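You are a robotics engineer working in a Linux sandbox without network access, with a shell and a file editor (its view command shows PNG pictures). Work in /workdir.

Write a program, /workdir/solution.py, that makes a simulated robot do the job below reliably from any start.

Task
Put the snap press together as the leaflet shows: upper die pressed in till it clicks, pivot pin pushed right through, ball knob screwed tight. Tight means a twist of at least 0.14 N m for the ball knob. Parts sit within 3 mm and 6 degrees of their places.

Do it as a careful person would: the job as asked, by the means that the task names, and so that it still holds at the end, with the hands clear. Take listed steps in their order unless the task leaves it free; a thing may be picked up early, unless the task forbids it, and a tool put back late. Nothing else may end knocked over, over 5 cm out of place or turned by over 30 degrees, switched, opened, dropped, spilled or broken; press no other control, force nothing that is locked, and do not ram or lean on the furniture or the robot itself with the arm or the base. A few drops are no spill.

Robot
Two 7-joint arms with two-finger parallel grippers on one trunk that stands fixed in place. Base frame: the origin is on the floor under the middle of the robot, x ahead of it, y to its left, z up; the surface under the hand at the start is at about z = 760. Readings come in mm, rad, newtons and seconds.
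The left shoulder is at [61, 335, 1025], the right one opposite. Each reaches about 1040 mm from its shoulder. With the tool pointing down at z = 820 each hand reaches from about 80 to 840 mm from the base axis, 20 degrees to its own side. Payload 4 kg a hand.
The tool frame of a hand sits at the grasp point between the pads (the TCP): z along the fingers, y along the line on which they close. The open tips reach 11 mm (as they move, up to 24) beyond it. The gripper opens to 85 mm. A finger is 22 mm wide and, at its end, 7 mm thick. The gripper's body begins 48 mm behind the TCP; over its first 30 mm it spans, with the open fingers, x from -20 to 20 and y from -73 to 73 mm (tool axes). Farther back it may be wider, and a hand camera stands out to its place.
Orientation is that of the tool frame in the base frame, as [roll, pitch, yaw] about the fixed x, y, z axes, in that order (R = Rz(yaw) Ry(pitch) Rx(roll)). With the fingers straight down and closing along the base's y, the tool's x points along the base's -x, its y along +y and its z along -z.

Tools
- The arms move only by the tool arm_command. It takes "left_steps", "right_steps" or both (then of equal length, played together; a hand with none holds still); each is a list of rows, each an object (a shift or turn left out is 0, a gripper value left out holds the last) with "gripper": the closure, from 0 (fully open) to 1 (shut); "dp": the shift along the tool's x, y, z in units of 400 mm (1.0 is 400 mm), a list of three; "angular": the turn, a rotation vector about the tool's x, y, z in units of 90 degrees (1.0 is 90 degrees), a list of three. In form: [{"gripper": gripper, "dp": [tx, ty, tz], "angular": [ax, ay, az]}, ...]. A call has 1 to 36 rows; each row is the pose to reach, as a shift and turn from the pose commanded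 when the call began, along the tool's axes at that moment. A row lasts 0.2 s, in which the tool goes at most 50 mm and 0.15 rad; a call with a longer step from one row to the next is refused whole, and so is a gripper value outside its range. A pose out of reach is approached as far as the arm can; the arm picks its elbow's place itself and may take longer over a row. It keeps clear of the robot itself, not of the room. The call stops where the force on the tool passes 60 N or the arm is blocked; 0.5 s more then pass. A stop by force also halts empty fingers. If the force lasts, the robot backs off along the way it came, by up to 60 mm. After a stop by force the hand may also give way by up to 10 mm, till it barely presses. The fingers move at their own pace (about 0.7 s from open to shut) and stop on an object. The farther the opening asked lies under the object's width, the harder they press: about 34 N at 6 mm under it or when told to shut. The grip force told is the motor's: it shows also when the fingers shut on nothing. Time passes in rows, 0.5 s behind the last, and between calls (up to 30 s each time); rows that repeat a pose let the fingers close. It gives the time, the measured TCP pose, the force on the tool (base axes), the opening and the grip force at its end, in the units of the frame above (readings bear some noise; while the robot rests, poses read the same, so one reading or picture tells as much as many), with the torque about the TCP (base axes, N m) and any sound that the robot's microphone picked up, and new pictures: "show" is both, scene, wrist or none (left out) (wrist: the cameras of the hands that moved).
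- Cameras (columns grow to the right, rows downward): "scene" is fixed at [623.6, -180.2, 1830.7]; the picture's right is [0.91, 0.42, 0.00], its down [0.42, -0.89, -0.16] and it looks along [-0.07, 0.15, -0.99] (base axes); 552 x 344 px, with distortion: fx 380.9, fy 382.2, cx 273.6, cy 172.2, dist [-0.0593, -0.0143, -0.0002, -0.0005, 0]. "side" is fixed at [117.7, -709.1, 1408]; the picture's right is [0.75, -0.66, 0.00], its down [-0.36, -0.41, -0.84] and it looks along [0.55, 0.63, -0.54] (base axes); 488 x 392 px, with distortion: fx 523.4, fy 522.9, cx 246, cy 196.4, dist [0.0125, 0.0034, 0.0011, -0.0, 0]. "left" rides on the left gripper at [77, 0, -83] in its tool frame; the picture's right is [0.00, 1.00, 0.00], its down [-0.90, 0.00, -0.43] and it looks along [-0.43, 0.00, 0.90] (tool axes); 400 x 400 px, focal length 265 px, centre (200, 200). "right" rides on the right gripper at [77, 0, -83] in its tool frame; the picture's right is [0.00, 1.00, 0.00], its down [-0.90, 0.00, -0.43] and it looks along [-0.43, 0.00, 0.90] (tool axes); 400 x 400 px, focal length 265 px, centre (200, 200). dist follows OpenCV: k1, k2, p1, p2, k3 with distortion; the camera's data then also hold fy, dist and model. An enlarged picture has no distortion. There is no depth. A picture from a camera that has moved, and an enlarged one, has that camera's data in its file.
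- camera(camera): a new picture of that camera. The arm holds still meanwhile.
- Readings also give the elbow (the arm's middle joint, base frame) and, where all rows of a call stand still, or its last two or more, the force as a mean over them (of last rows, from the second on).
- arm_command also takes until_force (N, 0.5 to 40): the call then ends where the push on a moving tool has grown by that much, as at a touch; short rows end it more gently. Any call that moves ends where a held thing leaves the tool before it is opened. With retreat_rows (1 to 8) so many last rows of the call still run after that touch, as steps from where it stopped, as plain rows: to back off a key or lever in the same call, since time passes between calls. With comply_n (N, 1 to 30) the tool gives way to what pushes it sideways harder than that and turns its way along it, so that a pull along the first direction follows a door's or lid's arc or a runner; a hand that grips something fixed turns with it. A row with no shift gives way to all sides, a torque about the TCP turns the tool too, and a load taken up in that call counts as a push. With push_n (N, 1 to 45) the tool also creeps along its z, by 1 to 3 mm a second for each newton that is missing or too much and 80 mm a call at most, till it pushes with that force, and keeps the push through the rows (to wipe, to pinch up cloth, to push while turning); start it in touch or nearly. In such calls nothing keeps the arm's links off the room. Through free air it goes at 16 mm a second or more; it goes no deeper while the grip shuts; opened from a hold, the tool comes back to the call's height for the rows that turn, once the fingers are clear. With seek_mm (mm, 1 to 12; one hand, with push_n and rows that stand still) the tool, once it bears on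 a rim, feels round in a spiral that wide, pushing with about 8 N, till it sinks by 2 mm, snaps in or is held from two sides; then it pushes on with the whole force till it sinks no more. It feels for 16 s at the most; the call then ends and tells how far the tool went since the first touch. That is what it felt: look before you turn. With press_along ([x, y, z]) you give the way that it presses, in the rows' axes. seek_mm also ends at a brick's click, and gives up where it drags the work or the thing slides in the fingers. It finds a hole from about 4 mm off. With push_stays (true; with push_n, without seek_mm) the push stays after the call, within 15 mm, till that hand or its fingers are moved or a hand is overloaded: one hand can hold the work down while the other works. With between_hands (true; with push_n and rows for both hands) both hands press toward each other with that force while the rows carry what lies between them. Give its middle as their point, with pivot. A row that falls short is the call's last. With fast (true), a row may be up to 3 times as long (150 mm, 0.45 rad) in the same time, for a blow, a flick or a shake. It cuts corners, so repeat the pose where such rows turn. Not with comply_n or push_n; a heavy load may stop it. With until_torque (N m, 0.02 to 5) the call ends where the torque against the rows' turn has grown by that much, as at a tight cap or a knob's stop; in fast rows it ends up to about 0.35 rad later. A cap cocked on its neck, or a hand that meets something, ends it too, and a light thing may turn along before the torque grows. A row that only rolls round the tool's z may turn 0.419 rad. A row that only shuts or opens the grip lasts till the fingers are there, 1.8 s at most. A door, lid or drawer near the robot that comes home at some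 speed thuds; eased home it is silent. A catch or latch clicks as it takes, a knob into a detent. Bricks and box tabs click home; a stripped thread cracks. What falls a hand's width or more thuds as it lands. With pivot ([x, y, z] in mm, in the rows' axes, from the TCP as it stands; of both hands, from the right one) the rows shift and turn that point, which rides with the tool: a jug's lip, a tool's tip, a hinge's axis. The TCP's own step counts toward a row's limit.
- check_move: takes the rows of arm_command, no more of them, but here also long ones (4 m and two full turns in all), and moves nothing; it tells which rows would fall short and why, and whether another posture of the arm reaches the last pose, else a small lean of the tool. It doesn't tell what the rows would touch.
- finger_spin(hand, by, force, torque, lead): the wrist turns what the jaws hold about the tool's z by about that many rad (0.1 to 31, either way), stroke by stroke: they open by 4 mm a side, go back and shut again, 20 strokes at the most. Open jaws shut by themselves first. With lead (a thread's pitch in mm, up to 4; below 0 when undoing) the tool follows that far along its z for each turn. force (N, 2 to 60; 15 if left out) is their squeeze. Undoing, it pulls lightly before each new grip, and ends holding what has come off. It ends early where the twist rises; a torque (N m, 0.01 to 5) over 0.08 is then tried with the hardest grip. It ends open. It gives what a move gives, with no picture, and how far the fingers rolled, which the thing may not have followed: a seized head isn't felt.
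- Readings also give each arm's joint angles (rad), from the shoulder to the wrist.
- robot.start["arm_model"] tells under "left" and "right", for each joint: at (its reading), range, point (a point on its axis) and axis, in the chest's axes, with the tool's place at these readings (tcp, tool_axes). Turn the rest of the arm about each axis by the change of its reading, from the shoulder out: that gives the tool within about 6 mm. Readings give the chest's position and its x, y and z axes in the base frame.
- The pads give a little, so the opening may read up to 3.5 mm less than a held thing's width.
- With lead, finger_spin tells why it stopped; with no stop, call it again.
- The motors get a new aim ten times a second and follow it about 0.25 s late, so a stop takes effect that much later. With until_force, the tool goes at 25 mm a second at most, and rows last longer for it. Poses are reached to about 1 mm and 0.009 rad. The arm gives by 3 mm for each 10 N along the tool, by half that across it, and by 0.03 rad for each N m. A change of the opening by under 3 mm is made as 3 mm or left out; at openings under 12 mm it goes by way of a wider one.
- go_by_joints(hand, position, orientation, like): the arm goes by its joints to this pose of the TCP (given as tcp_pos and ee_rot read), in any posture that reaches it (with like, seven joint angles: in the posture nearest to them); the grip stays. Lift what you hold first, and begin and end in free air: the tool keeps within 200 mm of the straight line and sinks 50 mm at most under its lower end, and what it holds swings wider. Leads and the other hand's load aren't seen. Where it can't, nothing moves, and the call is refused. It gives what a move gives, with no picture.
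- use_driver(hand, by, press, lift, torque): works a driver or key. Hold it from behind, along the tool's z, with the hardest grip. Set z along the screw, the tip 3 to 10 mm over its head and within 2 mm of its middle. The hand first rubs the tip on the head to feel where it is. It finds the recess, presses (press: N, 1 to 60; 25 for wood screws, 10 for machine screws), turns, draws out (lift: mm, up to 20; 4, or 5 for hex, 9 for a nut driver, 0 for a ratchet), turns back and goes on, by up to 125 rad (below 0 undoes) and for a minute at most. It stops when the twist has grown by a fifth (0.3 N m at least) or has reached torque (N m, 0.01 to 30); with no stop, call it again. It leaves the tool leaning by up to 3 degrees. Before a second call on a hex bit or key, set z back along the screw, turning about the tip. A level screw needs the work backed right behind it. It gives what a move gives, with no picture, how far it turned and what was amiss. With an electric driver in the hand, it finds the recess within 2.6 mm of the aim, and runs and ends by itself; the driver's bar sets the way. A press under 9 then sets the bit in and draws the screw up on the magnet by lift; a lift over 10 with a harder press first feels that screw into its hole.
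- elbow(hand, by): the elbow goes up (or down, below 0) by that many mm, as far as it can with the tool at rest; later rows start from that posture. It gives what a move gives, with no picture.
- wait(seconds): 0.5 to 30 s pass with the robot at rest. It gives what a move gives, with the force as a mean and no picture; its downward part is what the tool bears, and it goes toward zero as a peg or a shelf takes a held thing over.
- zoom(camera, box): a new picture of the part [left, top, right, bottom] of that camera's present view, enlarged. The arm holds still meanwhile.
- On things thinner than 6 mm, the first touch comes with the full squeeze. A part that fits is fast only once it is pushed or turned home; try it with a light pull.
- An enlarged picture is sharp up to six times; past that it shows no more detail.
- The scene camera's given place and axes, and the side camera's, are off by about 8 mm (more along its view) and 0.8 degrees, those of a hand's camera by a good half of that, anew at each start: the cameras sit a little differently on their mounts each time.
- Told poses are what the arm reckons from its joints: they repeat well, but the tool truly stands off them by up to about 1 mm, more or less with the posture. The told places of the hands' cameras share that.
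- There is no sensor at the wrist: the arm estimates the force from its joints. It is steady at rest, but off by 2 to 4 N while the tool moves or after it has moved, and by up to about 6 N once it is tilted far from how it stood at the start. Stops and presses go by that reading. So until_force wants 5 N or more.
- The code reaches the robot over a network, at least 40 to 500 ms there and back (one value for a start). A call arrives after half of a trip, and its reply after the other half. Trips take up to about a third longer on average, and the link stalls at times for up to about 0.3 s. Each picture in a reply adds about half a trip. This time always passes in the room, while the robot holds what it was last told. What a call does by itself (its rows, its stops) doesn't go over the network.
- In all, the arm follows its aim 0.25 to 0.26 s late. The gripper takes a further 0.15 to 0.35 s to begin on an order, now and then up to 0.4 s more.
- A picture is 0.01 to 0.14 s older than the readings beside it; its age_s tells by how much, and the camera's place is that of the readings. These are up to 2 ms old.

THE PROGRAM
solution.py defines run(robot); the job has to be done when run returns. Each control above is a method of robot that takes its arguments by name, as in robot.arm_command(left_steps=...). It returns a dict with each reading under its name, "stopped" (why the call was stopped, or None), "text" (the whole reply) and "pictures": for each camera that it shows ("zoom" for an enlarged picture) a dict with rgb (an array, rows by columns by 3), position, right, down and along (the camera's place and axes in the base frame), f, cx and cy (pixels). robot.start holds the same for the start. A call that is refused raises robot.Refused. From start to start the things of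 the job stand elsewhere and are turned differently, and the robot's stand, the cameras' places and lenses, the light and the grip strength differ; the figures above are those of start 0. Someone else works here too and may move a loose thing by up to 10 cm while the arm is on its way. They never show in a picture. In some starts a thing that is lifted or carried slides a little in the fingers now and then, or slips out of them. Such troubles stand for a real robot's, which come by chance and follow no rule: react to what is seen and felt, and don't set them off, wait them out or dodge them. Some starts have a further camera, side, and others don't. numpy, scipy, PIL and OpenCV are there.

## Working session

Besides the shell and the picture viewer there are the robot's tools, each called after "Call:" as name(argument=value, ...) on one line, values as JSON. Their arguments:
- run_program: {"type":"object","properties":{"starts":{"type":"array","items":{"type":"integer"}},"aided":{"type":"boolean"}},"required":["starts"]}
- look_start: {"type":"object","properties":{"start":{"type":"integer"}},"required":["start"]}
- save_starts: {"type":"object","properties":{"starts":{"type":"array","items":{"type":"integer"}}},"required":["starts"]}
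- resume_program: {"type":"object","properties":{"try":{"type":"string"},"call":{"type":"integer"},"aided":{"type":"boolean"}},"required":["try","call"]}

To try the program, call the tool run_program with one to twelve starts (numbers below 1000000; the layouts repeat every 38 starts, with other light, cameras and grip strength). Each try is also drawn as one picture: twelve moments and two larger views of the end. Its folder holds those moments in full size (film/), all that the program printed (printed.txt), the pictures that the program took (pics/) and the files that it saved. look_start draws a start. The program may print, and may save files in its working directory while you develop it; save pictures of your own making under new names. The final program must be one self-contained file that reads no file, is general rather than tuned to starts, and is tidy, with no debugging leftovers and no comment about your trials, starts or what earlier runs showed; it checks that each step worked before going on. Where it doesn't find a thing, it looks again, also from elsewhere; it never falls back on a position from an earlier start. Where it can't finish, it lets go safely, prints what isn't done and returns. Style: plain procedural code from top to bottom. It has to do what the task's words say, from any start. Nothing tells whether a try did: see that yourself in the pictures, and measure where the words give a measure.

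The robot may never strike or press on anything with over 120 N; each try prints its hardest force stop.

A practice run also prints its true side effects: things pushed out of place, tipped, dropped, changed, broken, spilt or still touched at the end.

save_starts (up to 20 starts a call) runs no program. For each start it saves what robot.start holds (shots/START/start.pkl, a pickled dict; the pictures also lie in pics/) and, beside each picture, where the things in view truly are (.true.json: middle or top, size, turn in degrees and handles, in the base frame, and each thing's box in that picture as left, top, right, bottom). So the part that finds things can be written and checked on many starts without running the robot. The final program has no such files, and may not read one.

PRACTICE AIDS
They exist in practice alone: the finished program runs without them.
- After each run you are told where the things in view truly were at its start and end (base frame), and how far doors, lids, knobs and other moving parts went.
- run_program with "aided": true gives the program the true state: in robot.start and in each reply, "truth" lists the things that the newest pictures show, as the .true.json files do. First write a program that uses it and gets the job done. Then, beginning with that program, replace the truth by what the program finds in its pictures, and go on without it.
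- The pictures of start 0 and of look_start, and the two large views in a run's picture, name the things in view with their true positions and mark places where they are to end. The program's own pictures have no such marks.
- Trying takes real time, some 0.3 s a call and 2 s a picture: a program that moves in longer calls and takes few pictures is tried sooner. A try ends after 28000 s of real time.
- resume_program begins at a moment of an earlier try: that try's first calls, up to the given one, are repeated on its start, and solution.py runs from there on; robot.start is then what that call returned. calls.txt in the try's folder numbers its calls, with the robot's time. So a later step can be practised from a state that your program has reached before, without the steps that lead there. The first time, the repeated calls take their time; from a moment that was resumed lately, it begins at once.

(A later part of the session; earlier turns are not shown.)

Call:
run_program(starts=[20,21,22,23,24,25,26,27])

```text
start 20: the program ran to its end; ended at 2720 s after 1630 calls; force stops 0; side effects: none; picture: runs/047_start20/film.png
truly, at the start (base frame, mm): 
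truly, at the end (base frame, mm): snap press frame middle [696.0, -70.0, 872.0], turned 84.0 degrees; lower die middle [692.0, -100.0, 801.0], turned -102.0 degrees; return spring middle [693.0, -101.0, 928.0], turned 36.0 degrees; square ram middle [692.0, -100.0, 910.0], turned -96.0 degrees; press lever middle [692.0, -102.0, 974.0], turned 84.0 degrees; pivot pin middle [709.0, -16.0, 968.0], turned 74.0 degrees; upper die middle [692.0, -100.0, 860.0], turned 141.0 degrees; ball knob middle [682.0, -200.0, 997.0], turned -126.0 degrees; interfacing sheet middle [662.0, -713.0, 760.0], its own corners [[809.0, -939.0, 760.0], [906.0, -612.0, 760.0], [522.0, -494.0, 760.0], [425.0, -822.0, 761.0]], 100% lying open
upper die: the upper die doesn't click
straightening: the pin isn't right through
straightening: the pin isn't right through
straightening: the pin isn't right through
straightening: the pin isn't right through
straightening: the pin isn't right through
straightening: the pin isn't right through
straightening: the pin isn't right through
straightening: the pin isn't right through
straightening: the pin isn't right through
Not done: straightening.

start 21: the program ran to its end; ended at 2262 s after 1317 calls; force stops 0; side effects: none; picture: runs/047_start21/film.png
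truly, at the start (base frame, mm): snap press frame middle [591.0, 30.0, 872.0], turned -109.0 degrees; lower die middle [706.0, 285.0, 786.0], turned -104.0 degrees; return spring middle [531.0, 368.0, 776.0], turned -14.0 degrees; square ram middle [717.0, 329.0, 812.0], turned -104.0 degrees; press lever middle [408.0, -176.0, 785.0], turned 124.0 degrees; pivot pin middle [587.0, -173.0, 778.0], turned -127.0 degrees; upper die middle [621.0, 224.0, 772.0], turned -97.0 degrees; ball knob middle [695.0, 242.0, 804.0], turned -104.0 degrees; lever rest middle [418.0, -142.0, 768.0], turned -114.0 degrees; pin cradle middle [593.0, -178.0, 769.0], turned -127.0 degrees; die rack middle [706.0, 285.0, 779.0], turned -104.0 degrees
truly, at the end (base frame, mm): snap press frame middle [591.0, 30.0, 872.0], turned -109.0 degrees; lower die middle [601.0, 59.0, 801.0], turned -134.0 degrees; return spring middle [601.0, 59.0, 928.0], turned -34.0 degrees; square ram middle [601.0, 58.0, 910.0], turned 161.0 degrees; press lever middle [596.0, 54.0, 980.0], turned -113.0 degrees; pivot pin middle [569.0, -21.0, 968.0], turned -109.0 degrees; upper die middle [601.0, 58.0, 860.0], turned -95.0 degrees; ball knob middle [685.0, 197.0, 777.0], turned -132.0 degrees
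knob: the knob isn't in its place
knob: the knob isn't in its place
knob: no hand can take the knob where it is
knob: no hand can take the knob where it is
knob: no hand can take the knob where it is
knob: no hand can take the knob where it is
knob: no hand can take the knob where it is
knob: no hand can take the knob where it is
knob: no hand can take the knob where it is
Not done: knob, tightening, straightening.

start 22: the program ran to its end; ended at 2185 s after 1067 calls; force stops 0; side effects: none; picture: runs/047_start22/film.png
truly, at the start (base frame, mm): snap press frame middle [476.0, -11.0, 872.0], turned -106.0 degrees; lower die middle [600.0, 89.0, 775.0], turned -1.0 degrees; return spring middle [572.0, 272.0, 776.0], turned -18.0 degrees; square ram middle [656.0, 108.0, 812.0], turned -97.0 degrees; press lever middle [358.0, -287.0, 785.0], turned 113.0 degrees; pivot pin middle [490.0, -218.0, 778.0], turned -135.0 degrees; upper die middle [526.0, 155.0, 772.0], turned -88.0 degrees; ball knob middle [645.0, 19.0, 804.0], turned -97.0 degrees; pin cradle middle [496.0, -224.0, 769.0], turned -135.0 degrees; lever rest middle [358.0, -318.0, 768.0], turned -117.0 degrees
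truly, at the end (base frame, mm): snap press frame middle [481.0, -11.0, 872.0], turned -108.0 degrees; lower die middle [490.0, 18.0, 801.0], turned 34.0 degrees; return spring middle [491.0, 18.0, 928.0], turned -34.0 degrees; square ram middle [490.0, 17.0, 910.0], turned -109.0 degrees; press lever middle [490.0, 19.0, 974.0], turned -108.0 degrees; pivot pin middle [460.0, -62.0, 968.0], turned -108.0 degrees; upper die middle [490.0, 17.0, 860.0], turned 41.0 degrees; ball knob middle [521.0, 112.0, 997.0], turned -101.0 degrees; interfacing sheet middle [562.0, -763.0, 760.0], its own corners [[709.0, -989.0, 760.0], [806.0, -662.0, 760.0], [422.0, -544.0, 760.0], [325.0, -872.0, 761.0]], 100% lying open; lever rest middle [358.0, -318.0, 768.0], turned -117.0 degrees
lower die: the lower die is no longer where it was
lower die: the lower die slipped out of the fingers
The press is put together.

start 23: the program ran to its end; ended at 2240 s after 1087 calls; force stops 0; side effects: none; picture: runs/047_start23/film.png
truly, at the start (base frame, mm): snap press frame middle [607.0, -13.0, 872.0], turned 53.0 degrees; lower die middle [720.0, 228.0, 786.0], turned -88.0 degrees; return spring middle [506.0, 165.0, 776.0], turned -174.0 degrees; square ram middle [718.0, 273.0, 812.0], turned -88.0 degrees; press lever middle [356.0, -159.0, 777.0], turned -108.0 degrees; pivot pin middle [676.0, -211.0, 778.0], turned -91.0 degrees; upper die middle [614.0, 159.0, 772.0], turned -126.0 degrees; ball knob middle [721.0, 183.0, 804.0], turned -88.0 degrees; lever rest middle [423.0, -172.0, 768.0], turned -108.0 degrees; pin cradle middle [684.0, -212.0, 769.0], turned -91.0 degrees
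truly, at the end (base frame, mm): snap press frame middle [625.0, -20.0, 872.0], turned 67.0 degrees; lower die middle [614.0, -48.0, 801.0], turned -61.0 degrees; return spring middle [615.0, -48.0, 928.0], turned -179.0 degrees; square ram middle [613.0, -48.0, 910.0], turned -112.0 degrees; press lever middle [612.0, -49.0, 974.0], turned 67.0 degrees; pivot pin middle [650.0, 29.0, 968.0], turned 65.0 degrees; upper die middle [613.0, -48.0, 860.0], turned 19.0 degrees; ball knob middle [574.0, -139.0, 997.0], turned -96.0 degrees; interfacing sheet middle [612.0, -663.0, 760.0], its own corners [[758.0, -889.0, 760.0], [855.0, -562.0, 760.0], [472.0, -445.0, 760.0], [375.0, -772.0, 761.0]], 100% lying open
upper die: the fingers missed the upper die
tightening: the fingers lost the knob
tightening: the fingers lost the knob
The press is put together.

start 24: the program ran to its end; ended at 1921 s after 1067 calls; force stops 0; side effects: none; picture: runs/047_start24/film.png
truly, at the start (base frame, mm): snap press frame middle [563.0, -36.0, 872.0], turned -11.0 degrees; lower die middle [687.0, 135.0, 786.0], turned -86.0 degrees; return spring middle [609.0, 130.0, 776.0], turned -149.0 degrees; square ram middle [684.0, 180.0, 812.0], turned -86.0 degrees; press lever middle [367.0, -194.0, 777.0], turned 86.0 degrees; pivot pin middle [566.0, -173.0, 778.0], turned -90.0 degrees; upper die middle [551.0, 82.0, 772.0], turned -68.0 degrees; ball knob middle [691.0, 90.0, 804.0], turned -86.0 degrees; lever rest middle [434.0, -225.0, 768.0], turned -100.0 degrees; pin cradle middle [575.0, -173.0, 769.0], turned -90.0 degrees; die rack middle [687.0, 135.0, 779.0], turned -86.0 degrees
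truly, at the end (base frame, mm): snap press frame middle [564.0, -33.0, 872.0], turned -13.0 degrees; lower die middle [535.0, -26.0, 801.0], turned -103.0 degrees; return spring middle [534.0, -26.0, 928.0], turned -163.0 degrees; square ram middle [535.0, -26.0, 910.0], turned -104.0 degrees; press lever middle [533.0, -26.0, 974.0], turned -13.0 degrees; pivot pin middle [617.0, -48.0, 968.0], turned -16.0 degrees; upper die middle [535.0, -26.0, 860.0], turned 42.0 degrees; ball knob middle [437.0, -4.0, 997.0], turned -113.0 degrees; interfacing sheet middle [612.0, -713.0, 760.0], its own corners [[759.0, -939.0, 760.0], [856.0, -612.0, 760.0], [472.0, -494.0, 760.0], [375.0, -822.0, 761.0]], 100% lying open
lower die: the lower die slipped out of the fingers
tightening: the fingers lost the knob
The press is put together.

start 25: the program ran to its end; ended at 1650 s after 860 calls; force stops 0; side effects: none; picture: runs/047_start25/film.png
truly, at the start (base frame, mm): snap press frame middle [662.0, -193.0, 872.0], turned 95.0 degrees; lower die middle [662.0, 78.0, 775.0], turned 136.0 degrees; return spring middle [552.0, 188.0, 776.0], turned -77.0 degrees; square ram middle [718.0, 97.0, 812.0], turned -108.0 degrees; press lever middle [485.0, -152.0, 785.0], turned -143.0 degrees; pivot pin middle [594.0, -388.0, 778.0], turned -104.0 degrees; upper die middle [531.0, 7.0, 772.0], turned -88.0 degrees; ball knob middle [690.0, 11.0, 804.0], turned -108.0 degrees; lever rest middle [485.0, -194.0, 768.0], turned -143.0 degrees; pin cradle middle [602.0, -391.0, 769.0], turned -104.0 degrees
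truly, at the end (base frame, mm): snap press frame middle [663.0, -193.0, 872.0], turned 95.0 degrees; lower die middle [665.0, -223.0, 801.0], turned -130.0 degrees; return spring middle [666.0, -223.0, 928.0], turned -115.0 degrees; square ram middle [665.0, -223.0, 910.0], turned -85.0 degrees; press lever middle [665.0, -225.0, 974.0], turned 95.0 degrees; pivot pin middle [662.0, -138.0, 968.0], turned 94.0 degrees; upper die middle [665.0, -223.0, 860.0], turned -9.0 degrees; ball knob middle [673.0, -323.0, 997.0], turned -134.0 degrees; pin cradle middle [603.0, -390.0, 769.0], turned -104.0 degrees
The press is put together.

start 26: the program ran to its end; ended at 1958 s after 1123 calls; force stops 0; side effects: none; picture: runs/047_start26/film.png
truly, at the start (base frame, mm): snap press frame middle [526.0, -155.0, 872.0], turned -177.0 degrees; lower die middle [693.0, 101.0, 786.0], turned -103.0 degrees; return spring middle [569.0, 44.0, 776.0], turned 127.0 degrees; square ram middle [703.0, 145.0, 812.0], turned -103.0 degrees; press lever middle [402.0, -401.0, 785.0], turned -144.0 degrees; pivot pin middle [580.0, -328.0, 778.0], turned -118.0 degrees; upper die middle [574.0, 99.0, 772.0], turned -129.0 degrees; ball knob middle [682.0, 57.0, 804.0], turned -103.0 degrees; lever rest middle [404.0, -338.0, 768.0], turned -122.0 degrees; pin cradle middle [587.0, -333.0, 769.0], turned -118.0 degrees; die rack middle [693.0, 101.0, 779.0], turned -103.0 degrees
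truly, at the end (base frame, mm): snap press frame middle [526.0, -155.0, 872.0], turned -177.0 degrees; lower die middle [556.0, -154.0, 801.0], turned 130.0 degrees; return spring middle [556.0, -153.0, 928.0], turned 114.0 degrees; square ram middle [556.0, -154.0, 910.0], turned 4.0 degrees; press lever middle [557.0, -153.0, 974.0], turned -177.0 degrees; pivot pin middle [471.0, -154.0, 968.0], turned -177.0 degrees; upper die middle [556.0, -154.0, 860.0], turned 180.0 degrees; ball knob middle [655.0, -147.0, 997.0], turned -130.0 degrees; lever rest middle [400.0, -336.0, 768.0], turned -119.0 degrees; pin cradle middle [588.0, -333.0, 769.0], turned -120.0 degrees
lower die: the lower die slipped out of the fingers
lower die: the fingers missed the lower die
lower die: the lower die slipped out of the fingers
The press is put together.

start 27: the program ran to its end; ended at 1906 s after 1195 calls; force stops 0; side effects: none; picture: runs/047_start27/film.png
truly, at the start (base frame, mm): snap press frame middle [723.0, -258.0, 872.0], turned -88.0 degrees; lower die middle [736.0, -52.0, 786.0], turned -124.0 degrees; return spring middle [581.0, -168.0, 776.0], turned 89.0 degrees; square ram middle [761.0, -15.0, 812.0], turned -124.0 degrees; press lever middle [424.0, -263.0, 768.0], turned -107.0 degrees; pivot pin middle [584.0, -268.0, 778.0], turned -124.0 degrees; upper die middle [601.0, 130.0, 772.0], turned -85.0 degrees; ball knob middle [710.0, -89.0, 804.0], turned -124.0 degrees; lever rest middle [471.0, -320.0, 768.0], turned -111.0 degrees; pin cradle middle [590.0, -273.0, 769.0], turned -124.0 degrees
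truly, at the end (base frame, mm): snap press frame middle [723.0, -258.0, 872.0], turned -88.0 degrees; lower die middle [722.0, -229.0, 801.0], turned -132.0 degrees; return spring middle [723.0, -228.0, 928.0], turned 105.0 degrees; square ram middle [722.0, -229.0, 910.0], turned -88.0 degrees; press lever middle [424.0, -263.0, 768.0], turned -107.0 degrees; pivot pin middle [584.0, -268.0, 778.0], turned -124.0 degrees; upper die middle [725.0, -227.0, 827.0], turned -43.0 degrees; ball knob middle [710.0, -90.0, 804.0], turned -124.0 degrees; lever rest middle [471.0, -320.0, 768.0], turned -111.0 degrees
upper die: the upper die doesn't click
upper die: the left arm found no way
upper die: the left arm found no way
upper die: the left arm found no way
upper die: the left arm found no way
upper die: the upper die doesn't click
upper die: no hand can take the upper die where it is
upper die: no hand can take the upper die where it is
upper die: no hand can take the upper die where it is
Not done: upper die, lever, pin, knob, tightening, straightening.
```

```bash
cd /workdir/runs/047_start20; grep -n "" log.txt | cut -c1-230 | sed -n '/===== lever/,$p' | head -90
```

```text
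115:[681 1431s] ===== lever
116:[688 1449s]  v27_r_lever [ 691.4 -313.2  776.7] z[-0.  0.  1.] sup 0.94 
117:[688 1449s]  examine lever [ 695. -314.  776.] True
118:[688 1450s]  plan right -95 slope 89 cost 7.1 16
119:[691 1457s]  last_look right lever [ 0.7  -0.24 -0.47]
120:[698 1463s]  grip right lever 19.9 -> 12.0 [-0.4 -2.8  1.2]
121:[700 1470s]  hand_over right [606.  37. 956.]
122:[719 1516s]  v28_m_lever moved [ 0.41 -0.29 -1.85] [0.4 0.6 0.1] sup [0.97 0.98] [0.8  0.85] frame moved [-0.1 -1.1] 
123:[727 1528s]  grip left lever 30.5 -> 22.1 [-1.9 -0.5 -1.6]
124:[770 1611s]  v29_m_lever moved [ 0.08 -0.11 -0.18] [ 0.7  0.2 -0.3] sup [0.97 0.97 0.89] [0.82 0.88 0.88] frame moved [ 0.6 -0.2] 
125:[785 1636s]  seat_lever True d[ 0.11 -0.17  0.55] tilt[-0.1 -0.1] yaw -0.1
126:[801 1656s]  v30_m_lever moved [-0.28 -0.83 -0.27] [ 0.1 -0.1 -0.3] sup [0.91 0.93] [0.83 0.88] frame moved [ 0.3 -0.3] 
127:[801 1656s]  check lever -0.34 d[-0.6  -0.45 -0.34] tilt[-0.1 -0.1] yaw -0.2 
128:[801 1656s] ===== pin
129:[806 1666s]  v31_r_pin [ 573.9 -150.7  777.1] z[-1.    0.03 -0.02] sup 0.80 
130:[806 1666s]  examine pin [ 575. -151.  778.] True
131:[806 1667s]  plan right head slope 88 cost 3.1 11
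132:[810 1676s]  last_look right pin [-0.4   0.06  0.07]
133:[822 1685s]  grip right pin 26.4 -> 17.3 [ 0.3 -3.   2. ]
134:[860 1746s]  v32_m_pin moved [-0.52 -0.24 -3.2 ] [-0.1 -0.3  0.1] sup [0.92 0.96 0.96] [1.   0.97 1.  ] frame moved [-0.9  0.6] lever d[-0.6  -0.45 -0.34] tilt[-0.1 -0.1] yaw -0.2 [0.99 1.   1.  ]
135:[893 1795s]  v33_m_pin moved [ 0.62 -0.83  0.25] [0.2 0.7 0. ] sup [0.97 1.  ] [0.99 0.93] frame moved [-0.   0.1] lever d[-0.6  -0.45 -0.34] tilt[-0.1 -0.1] yaw -0.2 [1.   0.99]
136:[893 1795s]  check pin 0.33 d[ 0.76 -0.79  0.33] tilt[ 0.6 -0.2] yaw -0.0 
137:[893 1795s] ===== knob
138:[907 1814s]  v34_r_knob [742.1 108.4 804.3] z[-0. -0.  1.] sup 0.96 
139:[907 1814s]  examine knob [740. 110. 804.] True
140:[907 1816s]  plan right 60 slope 59 cost 0.8 28
141:[919 1835s]  last_look right knob [-0.41  0.58 -0.47]
142:[931 1844s]  grip right knob 43.9 -> 35.5 [-1.1 -0.3 -3. ]
143:[969 1904s]  v35_m_knob moved [ 0.87  0.69 -1.25] [-0.4  0.7 -0.3] sup [0.99 0.99 1.  ] [0.94 0.   0.  ] frame moved [0.6 0.2] lever d[-0.39 -0.38 -0.12] tilt[-0.   0.3] yaw -0.3 [0.95 0.97 0.97]
144:[989 1926s]  v36_m_knob moved [ 0.15 -0.11  0.02] [ 0.1  0.1 -0. ] sup [1. 1.] [0.93 0.83] frame moved [ 0.5 -0.2] lever d[-0.64 -0.2  -0.15] tilt[-0.   0.1] yaw -0.1 [0.99 0.77]
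145:[989 1926s]  check knob 7.57 d[-0.1   0.23  7.57] tilt[0.1 0.1] yaw -0.1 
146:[989 1926s] ===== tighten
147:[997 1937s]  v37_m_pin moved [-0.52  0.1   0.32] [ 0.2 -0.4  0. ] sup [1.   0.94] [0.93 0.91] frame moved [-0.2  0.4] lever d[-0.64 -0.2  -0.15] tilt[-0.   0.1] yaw -0.1 [0.88 0.94]
148:[997 1937s]  check pin 0.71 d[ 0.78 -0.73  0.71] tilt[ 0.5 -0.4] yaw -0.1 
149:[1002 1942s]  last_look right knob [ 0.96  1.33 -0.06]
150:[1017 1958s]  centre_knob right 75 guard None [0.  1.  1.9]
151:[1081 2266s]  stroke 35/4.5 twist 0.13 heard: snap
152:[1085 2279s]  stroke 35/4.5 twist 0.35 heard: snap
153:[1087 2285s]  stroke 25/4.5 twist 0.39 heard: snap
154:[1094 2295s]  v38_m_knob moved [-0.18 -0.51 -0.18] [-0.  -0.2  0.1] sup [1.   0.99] [0.98 0.88] frame moved [ 0.1 -0.2] lever d[-0.24  0.19 -0.12] tilt[-0.  -0.2] yaw 0.2 [0.99 0.57]
155:[1094 2295s]  check knob 0.01 d[-0.09  0.27  0.01] tilt[-0.1  0.3] yaw -0.4 
156:[1094 2295s] ===== straighten
157:[1102 2305s]  v39_m_pin moved [-1.32 -0.32  3.73] [ 1.6 -1.8  0. ] sup [0.98 0.94] [0.94 0.91] frame moved [-0.   0.7] lever d[-0.24  0.19 -0.12] tilt[-0.  -0.2] yaw 0.2 [0.99 0.96]
158:[1102 2305s]  check pin 4.76 d[-0.3  -1.05  4.76] tilt[-1.1 -1.9] yaw -0.1 
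159:[1107 2313s]  v40_m_pin moved [ 0.08 -0.34  0.2 ] [-0.1 -0.2  0. ] sup [0.94 1.  ] [0.94 0.89] frame moved [ 0.2 -0.4] lever d[-0.24  0.19 -0.12] tilt[-0.  -0.2] yaw 0.2 [0.99 0.88]
160:[1107 2313s]  check pin 4.77 d[-0.6  -1.29  4.77] tilt[-1.5 -1.9] yaw -0.1 
161:[1113 2321s]  v41_m_pin moved [-0.09  0.35  0.08] [ 0.2 -0.   0. ] sup [0.96 1.  ] [0.94 0.91] frame moved [-0.   0.4] lever d[-0.24  0.19 -0.12] tilt[-0.  -0.2] yaw 0.2 [0.97 0.93]
162:[1113 2321s]  check pin 4.85 d[-0.58 -0.92  4.85] tilt[-1.3 -2.1] yaw -0.1 
163:[1119 2329s]  v42_m_pin moved [-0.18  0.03 -0.2 ] [0.1 0.1 0. ] sup [0.96 0.97] [0.92 0.91] frame moved [-0.1  0.3] lever d[-0.24  0.19 -0.12] tilt[-0.  -0.2] yaw 0.2 [0.98 0.93]
164:[1119 2329s]  check pin 4.85 d[-0.61 -0.83  4.85] tilt[-1.1 -2.1] yaw -0.0 
165:[1119 2329s] PRINT straightening: the pin isn't right through
166:[1119 2329s] ===== recover
167:[1130 2339s]  v43_survey fra[695 -70 873] lea[957  54 893] cra[ 582 -151  770] rac[754 152 773] res[ 475 -225  768] lower die:NONE spring:NONE ram:NONE upper die:NONE lever:NONE pin:NONE knob:NONE
168:[1149 2365s]  v44_m_knob moved [-0.94  0.12  0.22] [-0.1 -0.4  0.2] sup [0.99 1.  ] [0.9 0. ] frame moved [2.3 0. ] lever d[-2.56  0.45 -0.3 ] tilt[-0.1  0.4] yaw -0.0 [0.68 0.96]
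169:[1149 2365s]  check knob 0.35 d[-1.14 -0.8   0.35] tilt[-0.4 -0.1] yaw 0.1 
170:[1149 2365s] ===== straighten
171:[1159 2379s]  v45_m_pin moved [-2.36 -0.57  0.03] [-0.1 -0.6  0. ] sup [0.94 1.  ] [0.93 0.89] frame moved [-2.2  0.2] lever d[-2.56  0.45 -0.3 ] tilt[-0.1  0.4] yaw -0.0 [0.96 0.91]
172:[1159 2379s]  check pin 4.79 d[-0.55 -1.41  4.79] tilt[-1.5 -2.1] yaw -0.1 
173:[1170 2392s]  v46_m_pin moved [-0.6   0.28 -0.  ] [ 0.2 -0.1 -0. ] sup [1. 1.] [0.93 0.91] frame moved [-0.5 -0.2] lever d[-2.56  0.45 -0.3 ] tilt[-0.1  0.4] yaw -0.0 [0.93 0.91]
174:[1170 2392s]  check pin 4.61 d[-0.4  -1.16  4.61] tilt[-1.6 -2.3] yaw -0.2 
175:[1177 2399s]  v47_m_pin moved [ 0.05  0.11 -0.01] [ 0.1 -0.   0. ] sup [0.98 0.94] [0.93 0.93] frame moved [-0.1  0.3] lever d[-2.56  0.45 -0.3 ] tilt[-0.1  0.4] yaw -0.0 [0.9  0.85]
176:[1177 2399s]  check pin 4.72 d[-0.23 -1.02  4.72] tilt[-1.5 -2.4] yaw -0.1 
177:[1182 2405s]  v48_m_pin moved [ 0.08 -0.27 -0.04] [-0.  -0.2  0. ] sup [0.92 1.  ] [0.93 0.9 ] frame moved [ 0.2 -0.2] lever d[-2.56  0.45 -0.3 ] tilt[-0.1  0.4] yaw -0.0 [0.98 0.92]
178:[1182 2405s]  check pin 4.71 d[-0.52 -1.18  4.71] tilt[-1.9 -2.4] yaw -0.1 
179:[1182 2405s] PRINT straightening: the pin isn't right through
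180:[1182 2405s] ===== recover
181:[1193 2413s]  v49_survey fra[696 -70 872] lea[957  54 893] cra[ 582 -151  770] rac[754 152 773] res[ 475 -225  768] lower die:NONE spring:NONE ram:NONE upper die:NONE lever:NONE pin:NONE knob:NONE
182:[1218 2442s]  v50_m_knob moved [ 1.9   0.61 -0.13] [0.1 0.5 0.1] sup [1. 1.] [0.88 0.  ] frame moved [1.4 0.4] lever d[-1.6   0.   -0.16] tilt[-0.   0.6] yaw -1.0 [0.43 0.92]
183:[1218 2442s]  check knob -0.21 d[-1.72 -3.38 -0.21] tilt[ 0.1 -0.3] yaw 1.1 
184:[1218 2442s] ===== straighten
185:[1227 2454s]  v51_m_pin moved [-1.6   0.01  0.48] [-0.1  0.   0.1] sup [0.94 1.  ] [0.93 0.9 ] frame moved [-1.4  0.1] lever d[-1.6   0.   -0.16] tilt[-0.   0.6] yaw -1.0 [0.93 0.92]
186:[1227 2454s]  check pin 4.74 d[-0.43 -1.24  4.74] tilt[-1.5 -2.3] yaw -0.1 
187:[1236 2464s]  v52_m_pin moved [-0.46  0.27 -0.11] [-0.1 -0.1  0. ] sup [0.98 0.97] [0.91 0.92] frame moved [-0.3 -0. ] lever d[-1.6   0.   -0.16] tilt[-0.   0.6] yaw -1.0 [0.99 0.87]
188:[1236 2464s]  check pin 4.81 d[-0.74 -0.94  4.81] tilt[-1.7 -2.3] yaw -0.1 
189:[1242 2472s]  v53_m_pin moved [ 0.05  0.18 -0.01] [ 0.2  0.2 -0. ] sup [0.98 1.  ] [0.93 0.91] frame moved [-0.1  0.4] lever d[-1.6   0.   -0.16] tilt[-0.   0.6] yaw -1.0 [0.92 0.94]
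190:[1242 2472s]  check pin 4.78 d[-0.47 -0.74  4.78] tilt[-1.3 -2.5] yaw -0.1 
191:[1248 2480s]  v54_m_pin moved [ 0.17 -0.35  0.15] [-0.1 -0.2  0.1] sup [0.98 1.  ] [0.94 0.89] frame moved [ 0.1 -0.2] lever d[-1.6   0.   -0.16] tilt[-0.   0.6] yaw -1.0 [0.83 0.9 ]
192:[1248 2480s]  check pin 4.73 d[-0.37 -1.09  4.73] tilt[-1.4 -2.3] yaw -0.1 
193:[1248 2480s] PRINT straightening: the pin isn't right through
194:[1248 2480s] ===== recover
195:[1259 2490s]  v55_survey fra[695 -70 872] lea[957  54 893] cra[ 582 -151  770] rac[754 152 773] res[ 475 -225  768] lower die:NONE spring:NONE ram:NONE upper die:NONE lever:NONE pin:NONE knob:NONE
196:[1277 2514s]  v56_m_knob moved [1.81 0.24 1.03] [0.2 0.5 0.1] sup [1.   0.99] [0.86 0.  ] frame moved [0.  0.3] lever d[-0.18 -0.09 -0.07] tilt[-0.   0.3] yaw 0.2 [0.71 0.96]
197:[1277 2514s]  check knob 0.72 d[-1.38  0.27  0.72] tilt[ 0.5 -0.2] yaw 0.1 
198:[1277 2514s] ===== straighten
199:[1287 2527s]  v57_m_pin moved [-0.39 -0.1   0.44] [-0.1 -0.2  0.1] sup [0.93 1.  ] [0.91 0.91] frame moved [-0.2 -0. ] lever d[-0.18 -0.09 -0.07] tilt[-0.   0.3] yaw 0.2 [0.98 0.74]
200:[1287 2527s]  check pin 4.76 d[-0.43 -1.2   4.76] tilt[-1.4 -2.2] yaw -0.0 
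201:[1293 2535s]  v58_m_pin moved [-0.04  0.05 -0.18] [-0.2 -0.1  0. ] sup [0.98 0.94] [0.92 0.92] frame moved [-0.2  0.5] lever d[-0.18 -0.09 -0.07] tilt[-0.   0.3] yaw 0.2 [0.97 0.87]
202:[1293 2535s]  check pin 4.86 d[-0.21 -1.12  4.86] tilt[-1.4 -2. ] yaw 0.0 
203:[1299 2543s]  v59_m_pin moved [ 0.07 -0.02  0.05] [ 0.1 -0.1  0.1] sup [0.91 1.  ] [0.92 0.89] frame moved [ 0.3 -0.2] lever d[-0.18 -0.09 -0.07] tilt[-0.   0.3] yaw 0.2 [0.99 0.77]
204:[1299 2543s]  check pin 4.76 d[-0.37 -1.13  4.76] tilt[-1.5 -2.1] yaw 0.1 
```

View /workdir/runs/047_start20/film.png

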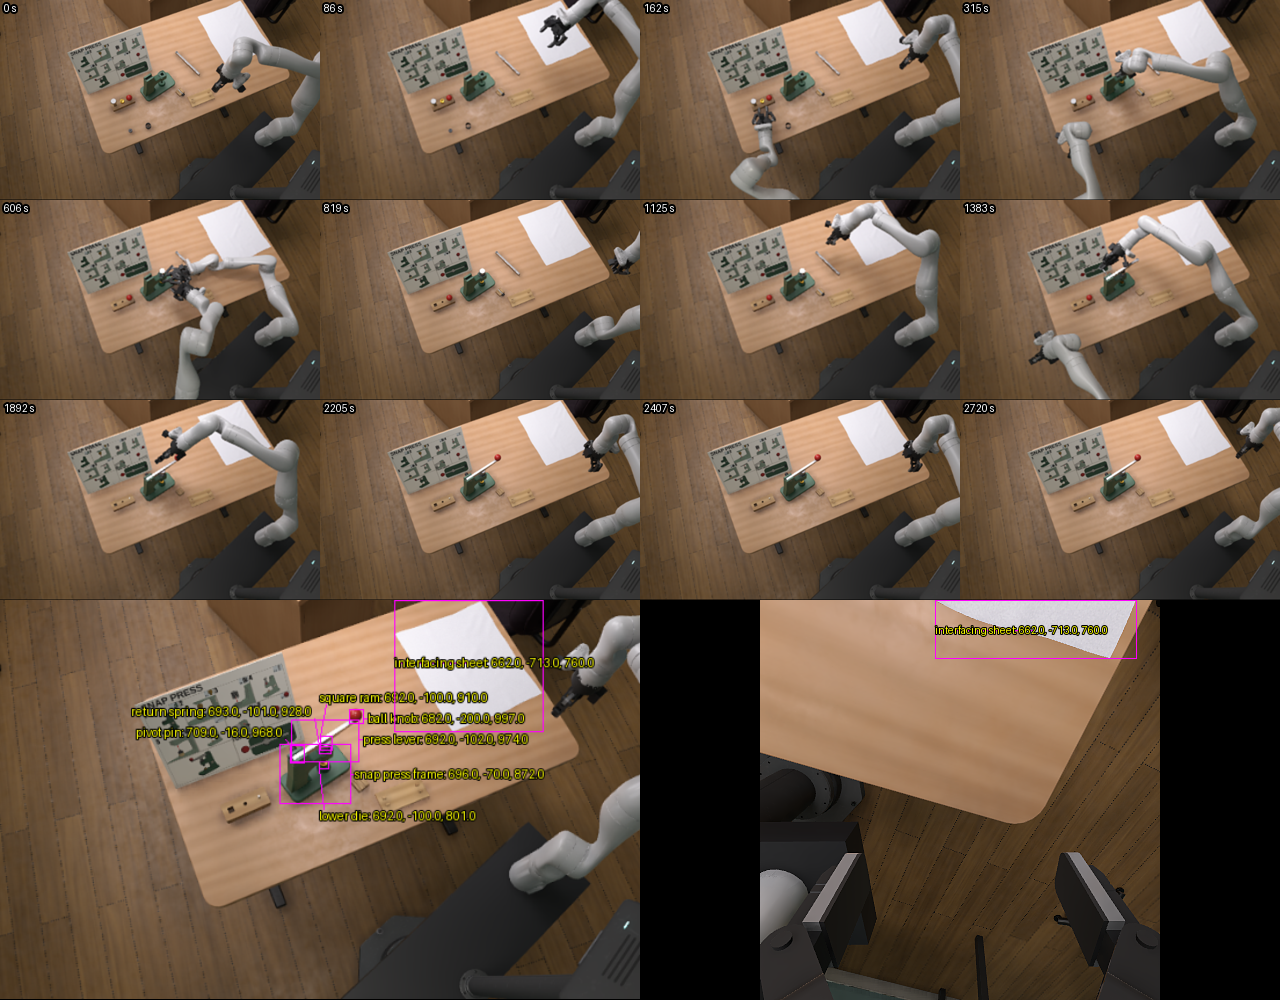

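```bash
cd /workdir/runs/047_start21; cut -c1-250 log.txt | sed -n '/===== lever/,$p' | head -60
```

```text
[499 988s] ===== lever
[512 1016s]  v25_r_lever [ 407.6 -175.2  783.6] z[0. 0. 1.] sup 0.93 
[512 1017s]  examine lever [ 410. -178.  785.] True
[512 1018s]  plan right -95 slope 49 cost 1.9 30
[523 1034s]  last_look right lever [-0.97  0.87  0.08]
[541 1055s]  press l 10.0 z 790.7 [ 8.8 -0.7]
[542 1058s]  press l 10.0 z 790.7 [10.  -0.9]
[542 1058s]  hold_down left 10 True [-1.6 -0.2 10. ] slope 34
[543 1060s]  grip right lever 20.3 -> 11.9 [ 0.4 -0.7  0.5]
[588 1163s]  v26_m_lever moved [ 0.47 -0.29  0.59] [-0.7  0.1 -0.9] sup [0.97 0.93 0.92] [0.94 0.78 0.87] frame moved [ 1.6 -0.6] 
[607 1197s]  seat_lever True d[ 0.99 -1.33  0.89] tilt[-0.2  0.2] yaw -0.3
[620 1216s]  v27_m_lever moved [-0.02 -1.36  0.42] [0.1 0.6 0.6] sup [0.74 0.39] [0.65 0.83] frame moved [-1.  -0.7] 
[620 1216s]  check lever 0.55 d[ 1.05 -0.5   0.55] tilt[ 0.7 -0. ] yaw 0.7 
[620 1216s] ===== pin
[631 1230s]  v28_r_pin [ 586.7 -173.   777.8] z[-0.77  0.64 -0.03] sup 0.87 
[631 1230s]  examine pin [ 587. -173.  777.] True
[631 1232s]  plan right head slope 58 cost 2.0 10
[638 1240s]  last_look right pin [ 0.69  0.17 -0.29]
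[644 1244s]  grip right pin 26.4 -> 17.7 [-1.5  0.8  0.8]
[668 1288s]  v29_m_pin moved [ 0.48 -0.79 -2.18] [-0.4  2.1 -0.4] sup [0.91 1.   0.96] [0.78 0.55 0.74] frame moved [0.1 0.9] lever d[ 1.05 -0.5   0.55] tilt[ 0.7 -0. ] yaw 0.7 [0.   0.   0.13]
[693 1324s]  v30_m_pin moved [-0.14 -0.47  0.18] [ 0.3  0.3 -0. ] sup [0.98 0.82] [0.91 0.78] frame moved [-0.8  1. ] lever d[ 1.05 -0.5   0.55] tilt[ 0.7 -0. ] yaw 0.7 [0.24 0.27]
[693 1324s]  check pin 0.91 d[ 0.89 -0.67  0.91] tilt[ 0.5 -0.3] yaw -0.1 
[693 1324s] ===== knob
[702 1338s]  v31_r_knob [693.7 240.9 804.2] z[-0. -0.  1.] sup 0.96 
[702 1338s]  examine knob [694. 241. 804.] True
[702 1339s]  plan left 75 slope 74 cost 0.4 30
[709 1349s]  last_look left knob [ 0.06  1.54 -0.42]
[718 1357s]  grip left knob 44.1 -> 35.1 [0.1 1.1 0.7]
[755 1415s]  v32_m_knob moved [ 0.85 -1.12  0.16] [ 0.3  0.9 -0.1] sup [0.99 0.98 0.97] [0.94 0.   0.  ] frame moved [ 0.6 -0.7] lever d[-0.62  2.33  0.2 ] tilt[ 0.  -0.3] yaw -4.5 [0.36 0.1  0.45]
[769 1428s]  TEXT heard: thud
[777 1436s]  v33_m_knob None sup [0.08 0.  ] [0.54 0.  ] frame moved [0. 0.] lever d[-0.62  2.33  0.2 ] tilt[ 0.  -0.3] yaw -4.5 [0.25 0.  ]
[787 1454s]  v34_m_knob None sup [0.11 0.   0.14 0.18] [0.54 0.   0.   0.  ] frame moved [0. 0.] lever d[-0.62  2.33  0.2 ] tilt[ 0.  -0.3] yaw -4.5 [0.21 0.   0.1  0.09]
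[787 1454s] PRINT knob: the knob isn't in its place
[787 1454s] ===== recover
[801 1470s]  v35_survey fra[590  31 873] lea[910 156 893] rac[705 285 773] res[ 419 -142  768] cra[ 593 -178  770] kno[ 649  148 1006] lower die:NONE spring:NONE ram:NONE upper die:NONE lever:NONE pin:NONE
[811 1488s]  v36_r_knob None 
[814 1492s]  v37_r_knob None 
[820 1501s]  v38_r_knob None 
[820 1501s]  examine knob [ 649.  148. 1006.] False
[829 1511s]  v39_survey fra[590  30 872] lea[910 156 893] rac[705 285 773] res[ 419 -142  768] cra[ 593 -178  770] lower die:NONE spring:NONE ram:NONE upper die:NONE lever:NONE pin:NONE
[829 1511s]  novelties [array([656.,  55.]), array([759., 107.]), array([ 612., -170.])]
[836 1521s]  v40_r_knob None 
[841 1528s]  v41_r_knob None 
[847 1539s]  v42_r_knob None 
[847 1539s]  examine knob [656.  55. 778.] False
[857 1554s]  v43_r_knob [757.5 104.8 778.2] z[ 0. -0.  1.] sup 0.86 
[864 1566s]  v44_r_knob [757.6 104.6 777.3] z[ 0.37 -0.78  0.51] sup 0.94 
[864 1566s]  examine knob [751. 116. 804.] True
[879 1587s]  v45_m_pin moved [-1.51 -0.04 -0.92] [ 0.1 -0.4 -0. ] sup [0.98 0.93] [0.65 0.77] frame moved [-0.8  1. ] lever d[-0.62  2.33  0.2 ] tilt[ 0.  -0.3] yaw -4.5 [0.28 0.2 ]
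[879 1587s]  check pin 1.18 d[ 0.37 -0.93  1.18] tilt[ 0.  -0.5] yaw -0.1 
[879 1587s] ===== knob
[888 1603s]  v46_r_knob [757.4 103.6 776.1] z[ 0.39 -0.77  0.5 ] sup 0.98 
[888 1603s]  examine knob [758. 105. 777.] True
[888 1604s]  plan left 30 slope 68 cost 2.5 11
[893 1614s]  last_look left knob [0.62 1.15 0.7 ]
[901 1622s]  grip left knob 44.7 -> 35.7 [0.  1.  1.2]
[916 1652s]  travel failed right
[916 1653s]  travel failed right
[916 1654s]  travel failed right
[921 1667s]  v47_m_knob moved [ 1.35 -1.31  0.21] [0.3 1.1 0.3] sup [0.99 1.  ] [0.53 0.  ] frame moved [-0.2 -0. ] lever d[0.23 4.06 0.06] tilt[ 0.  -0.2] yaw -8.2 [0.36 0.78]
```

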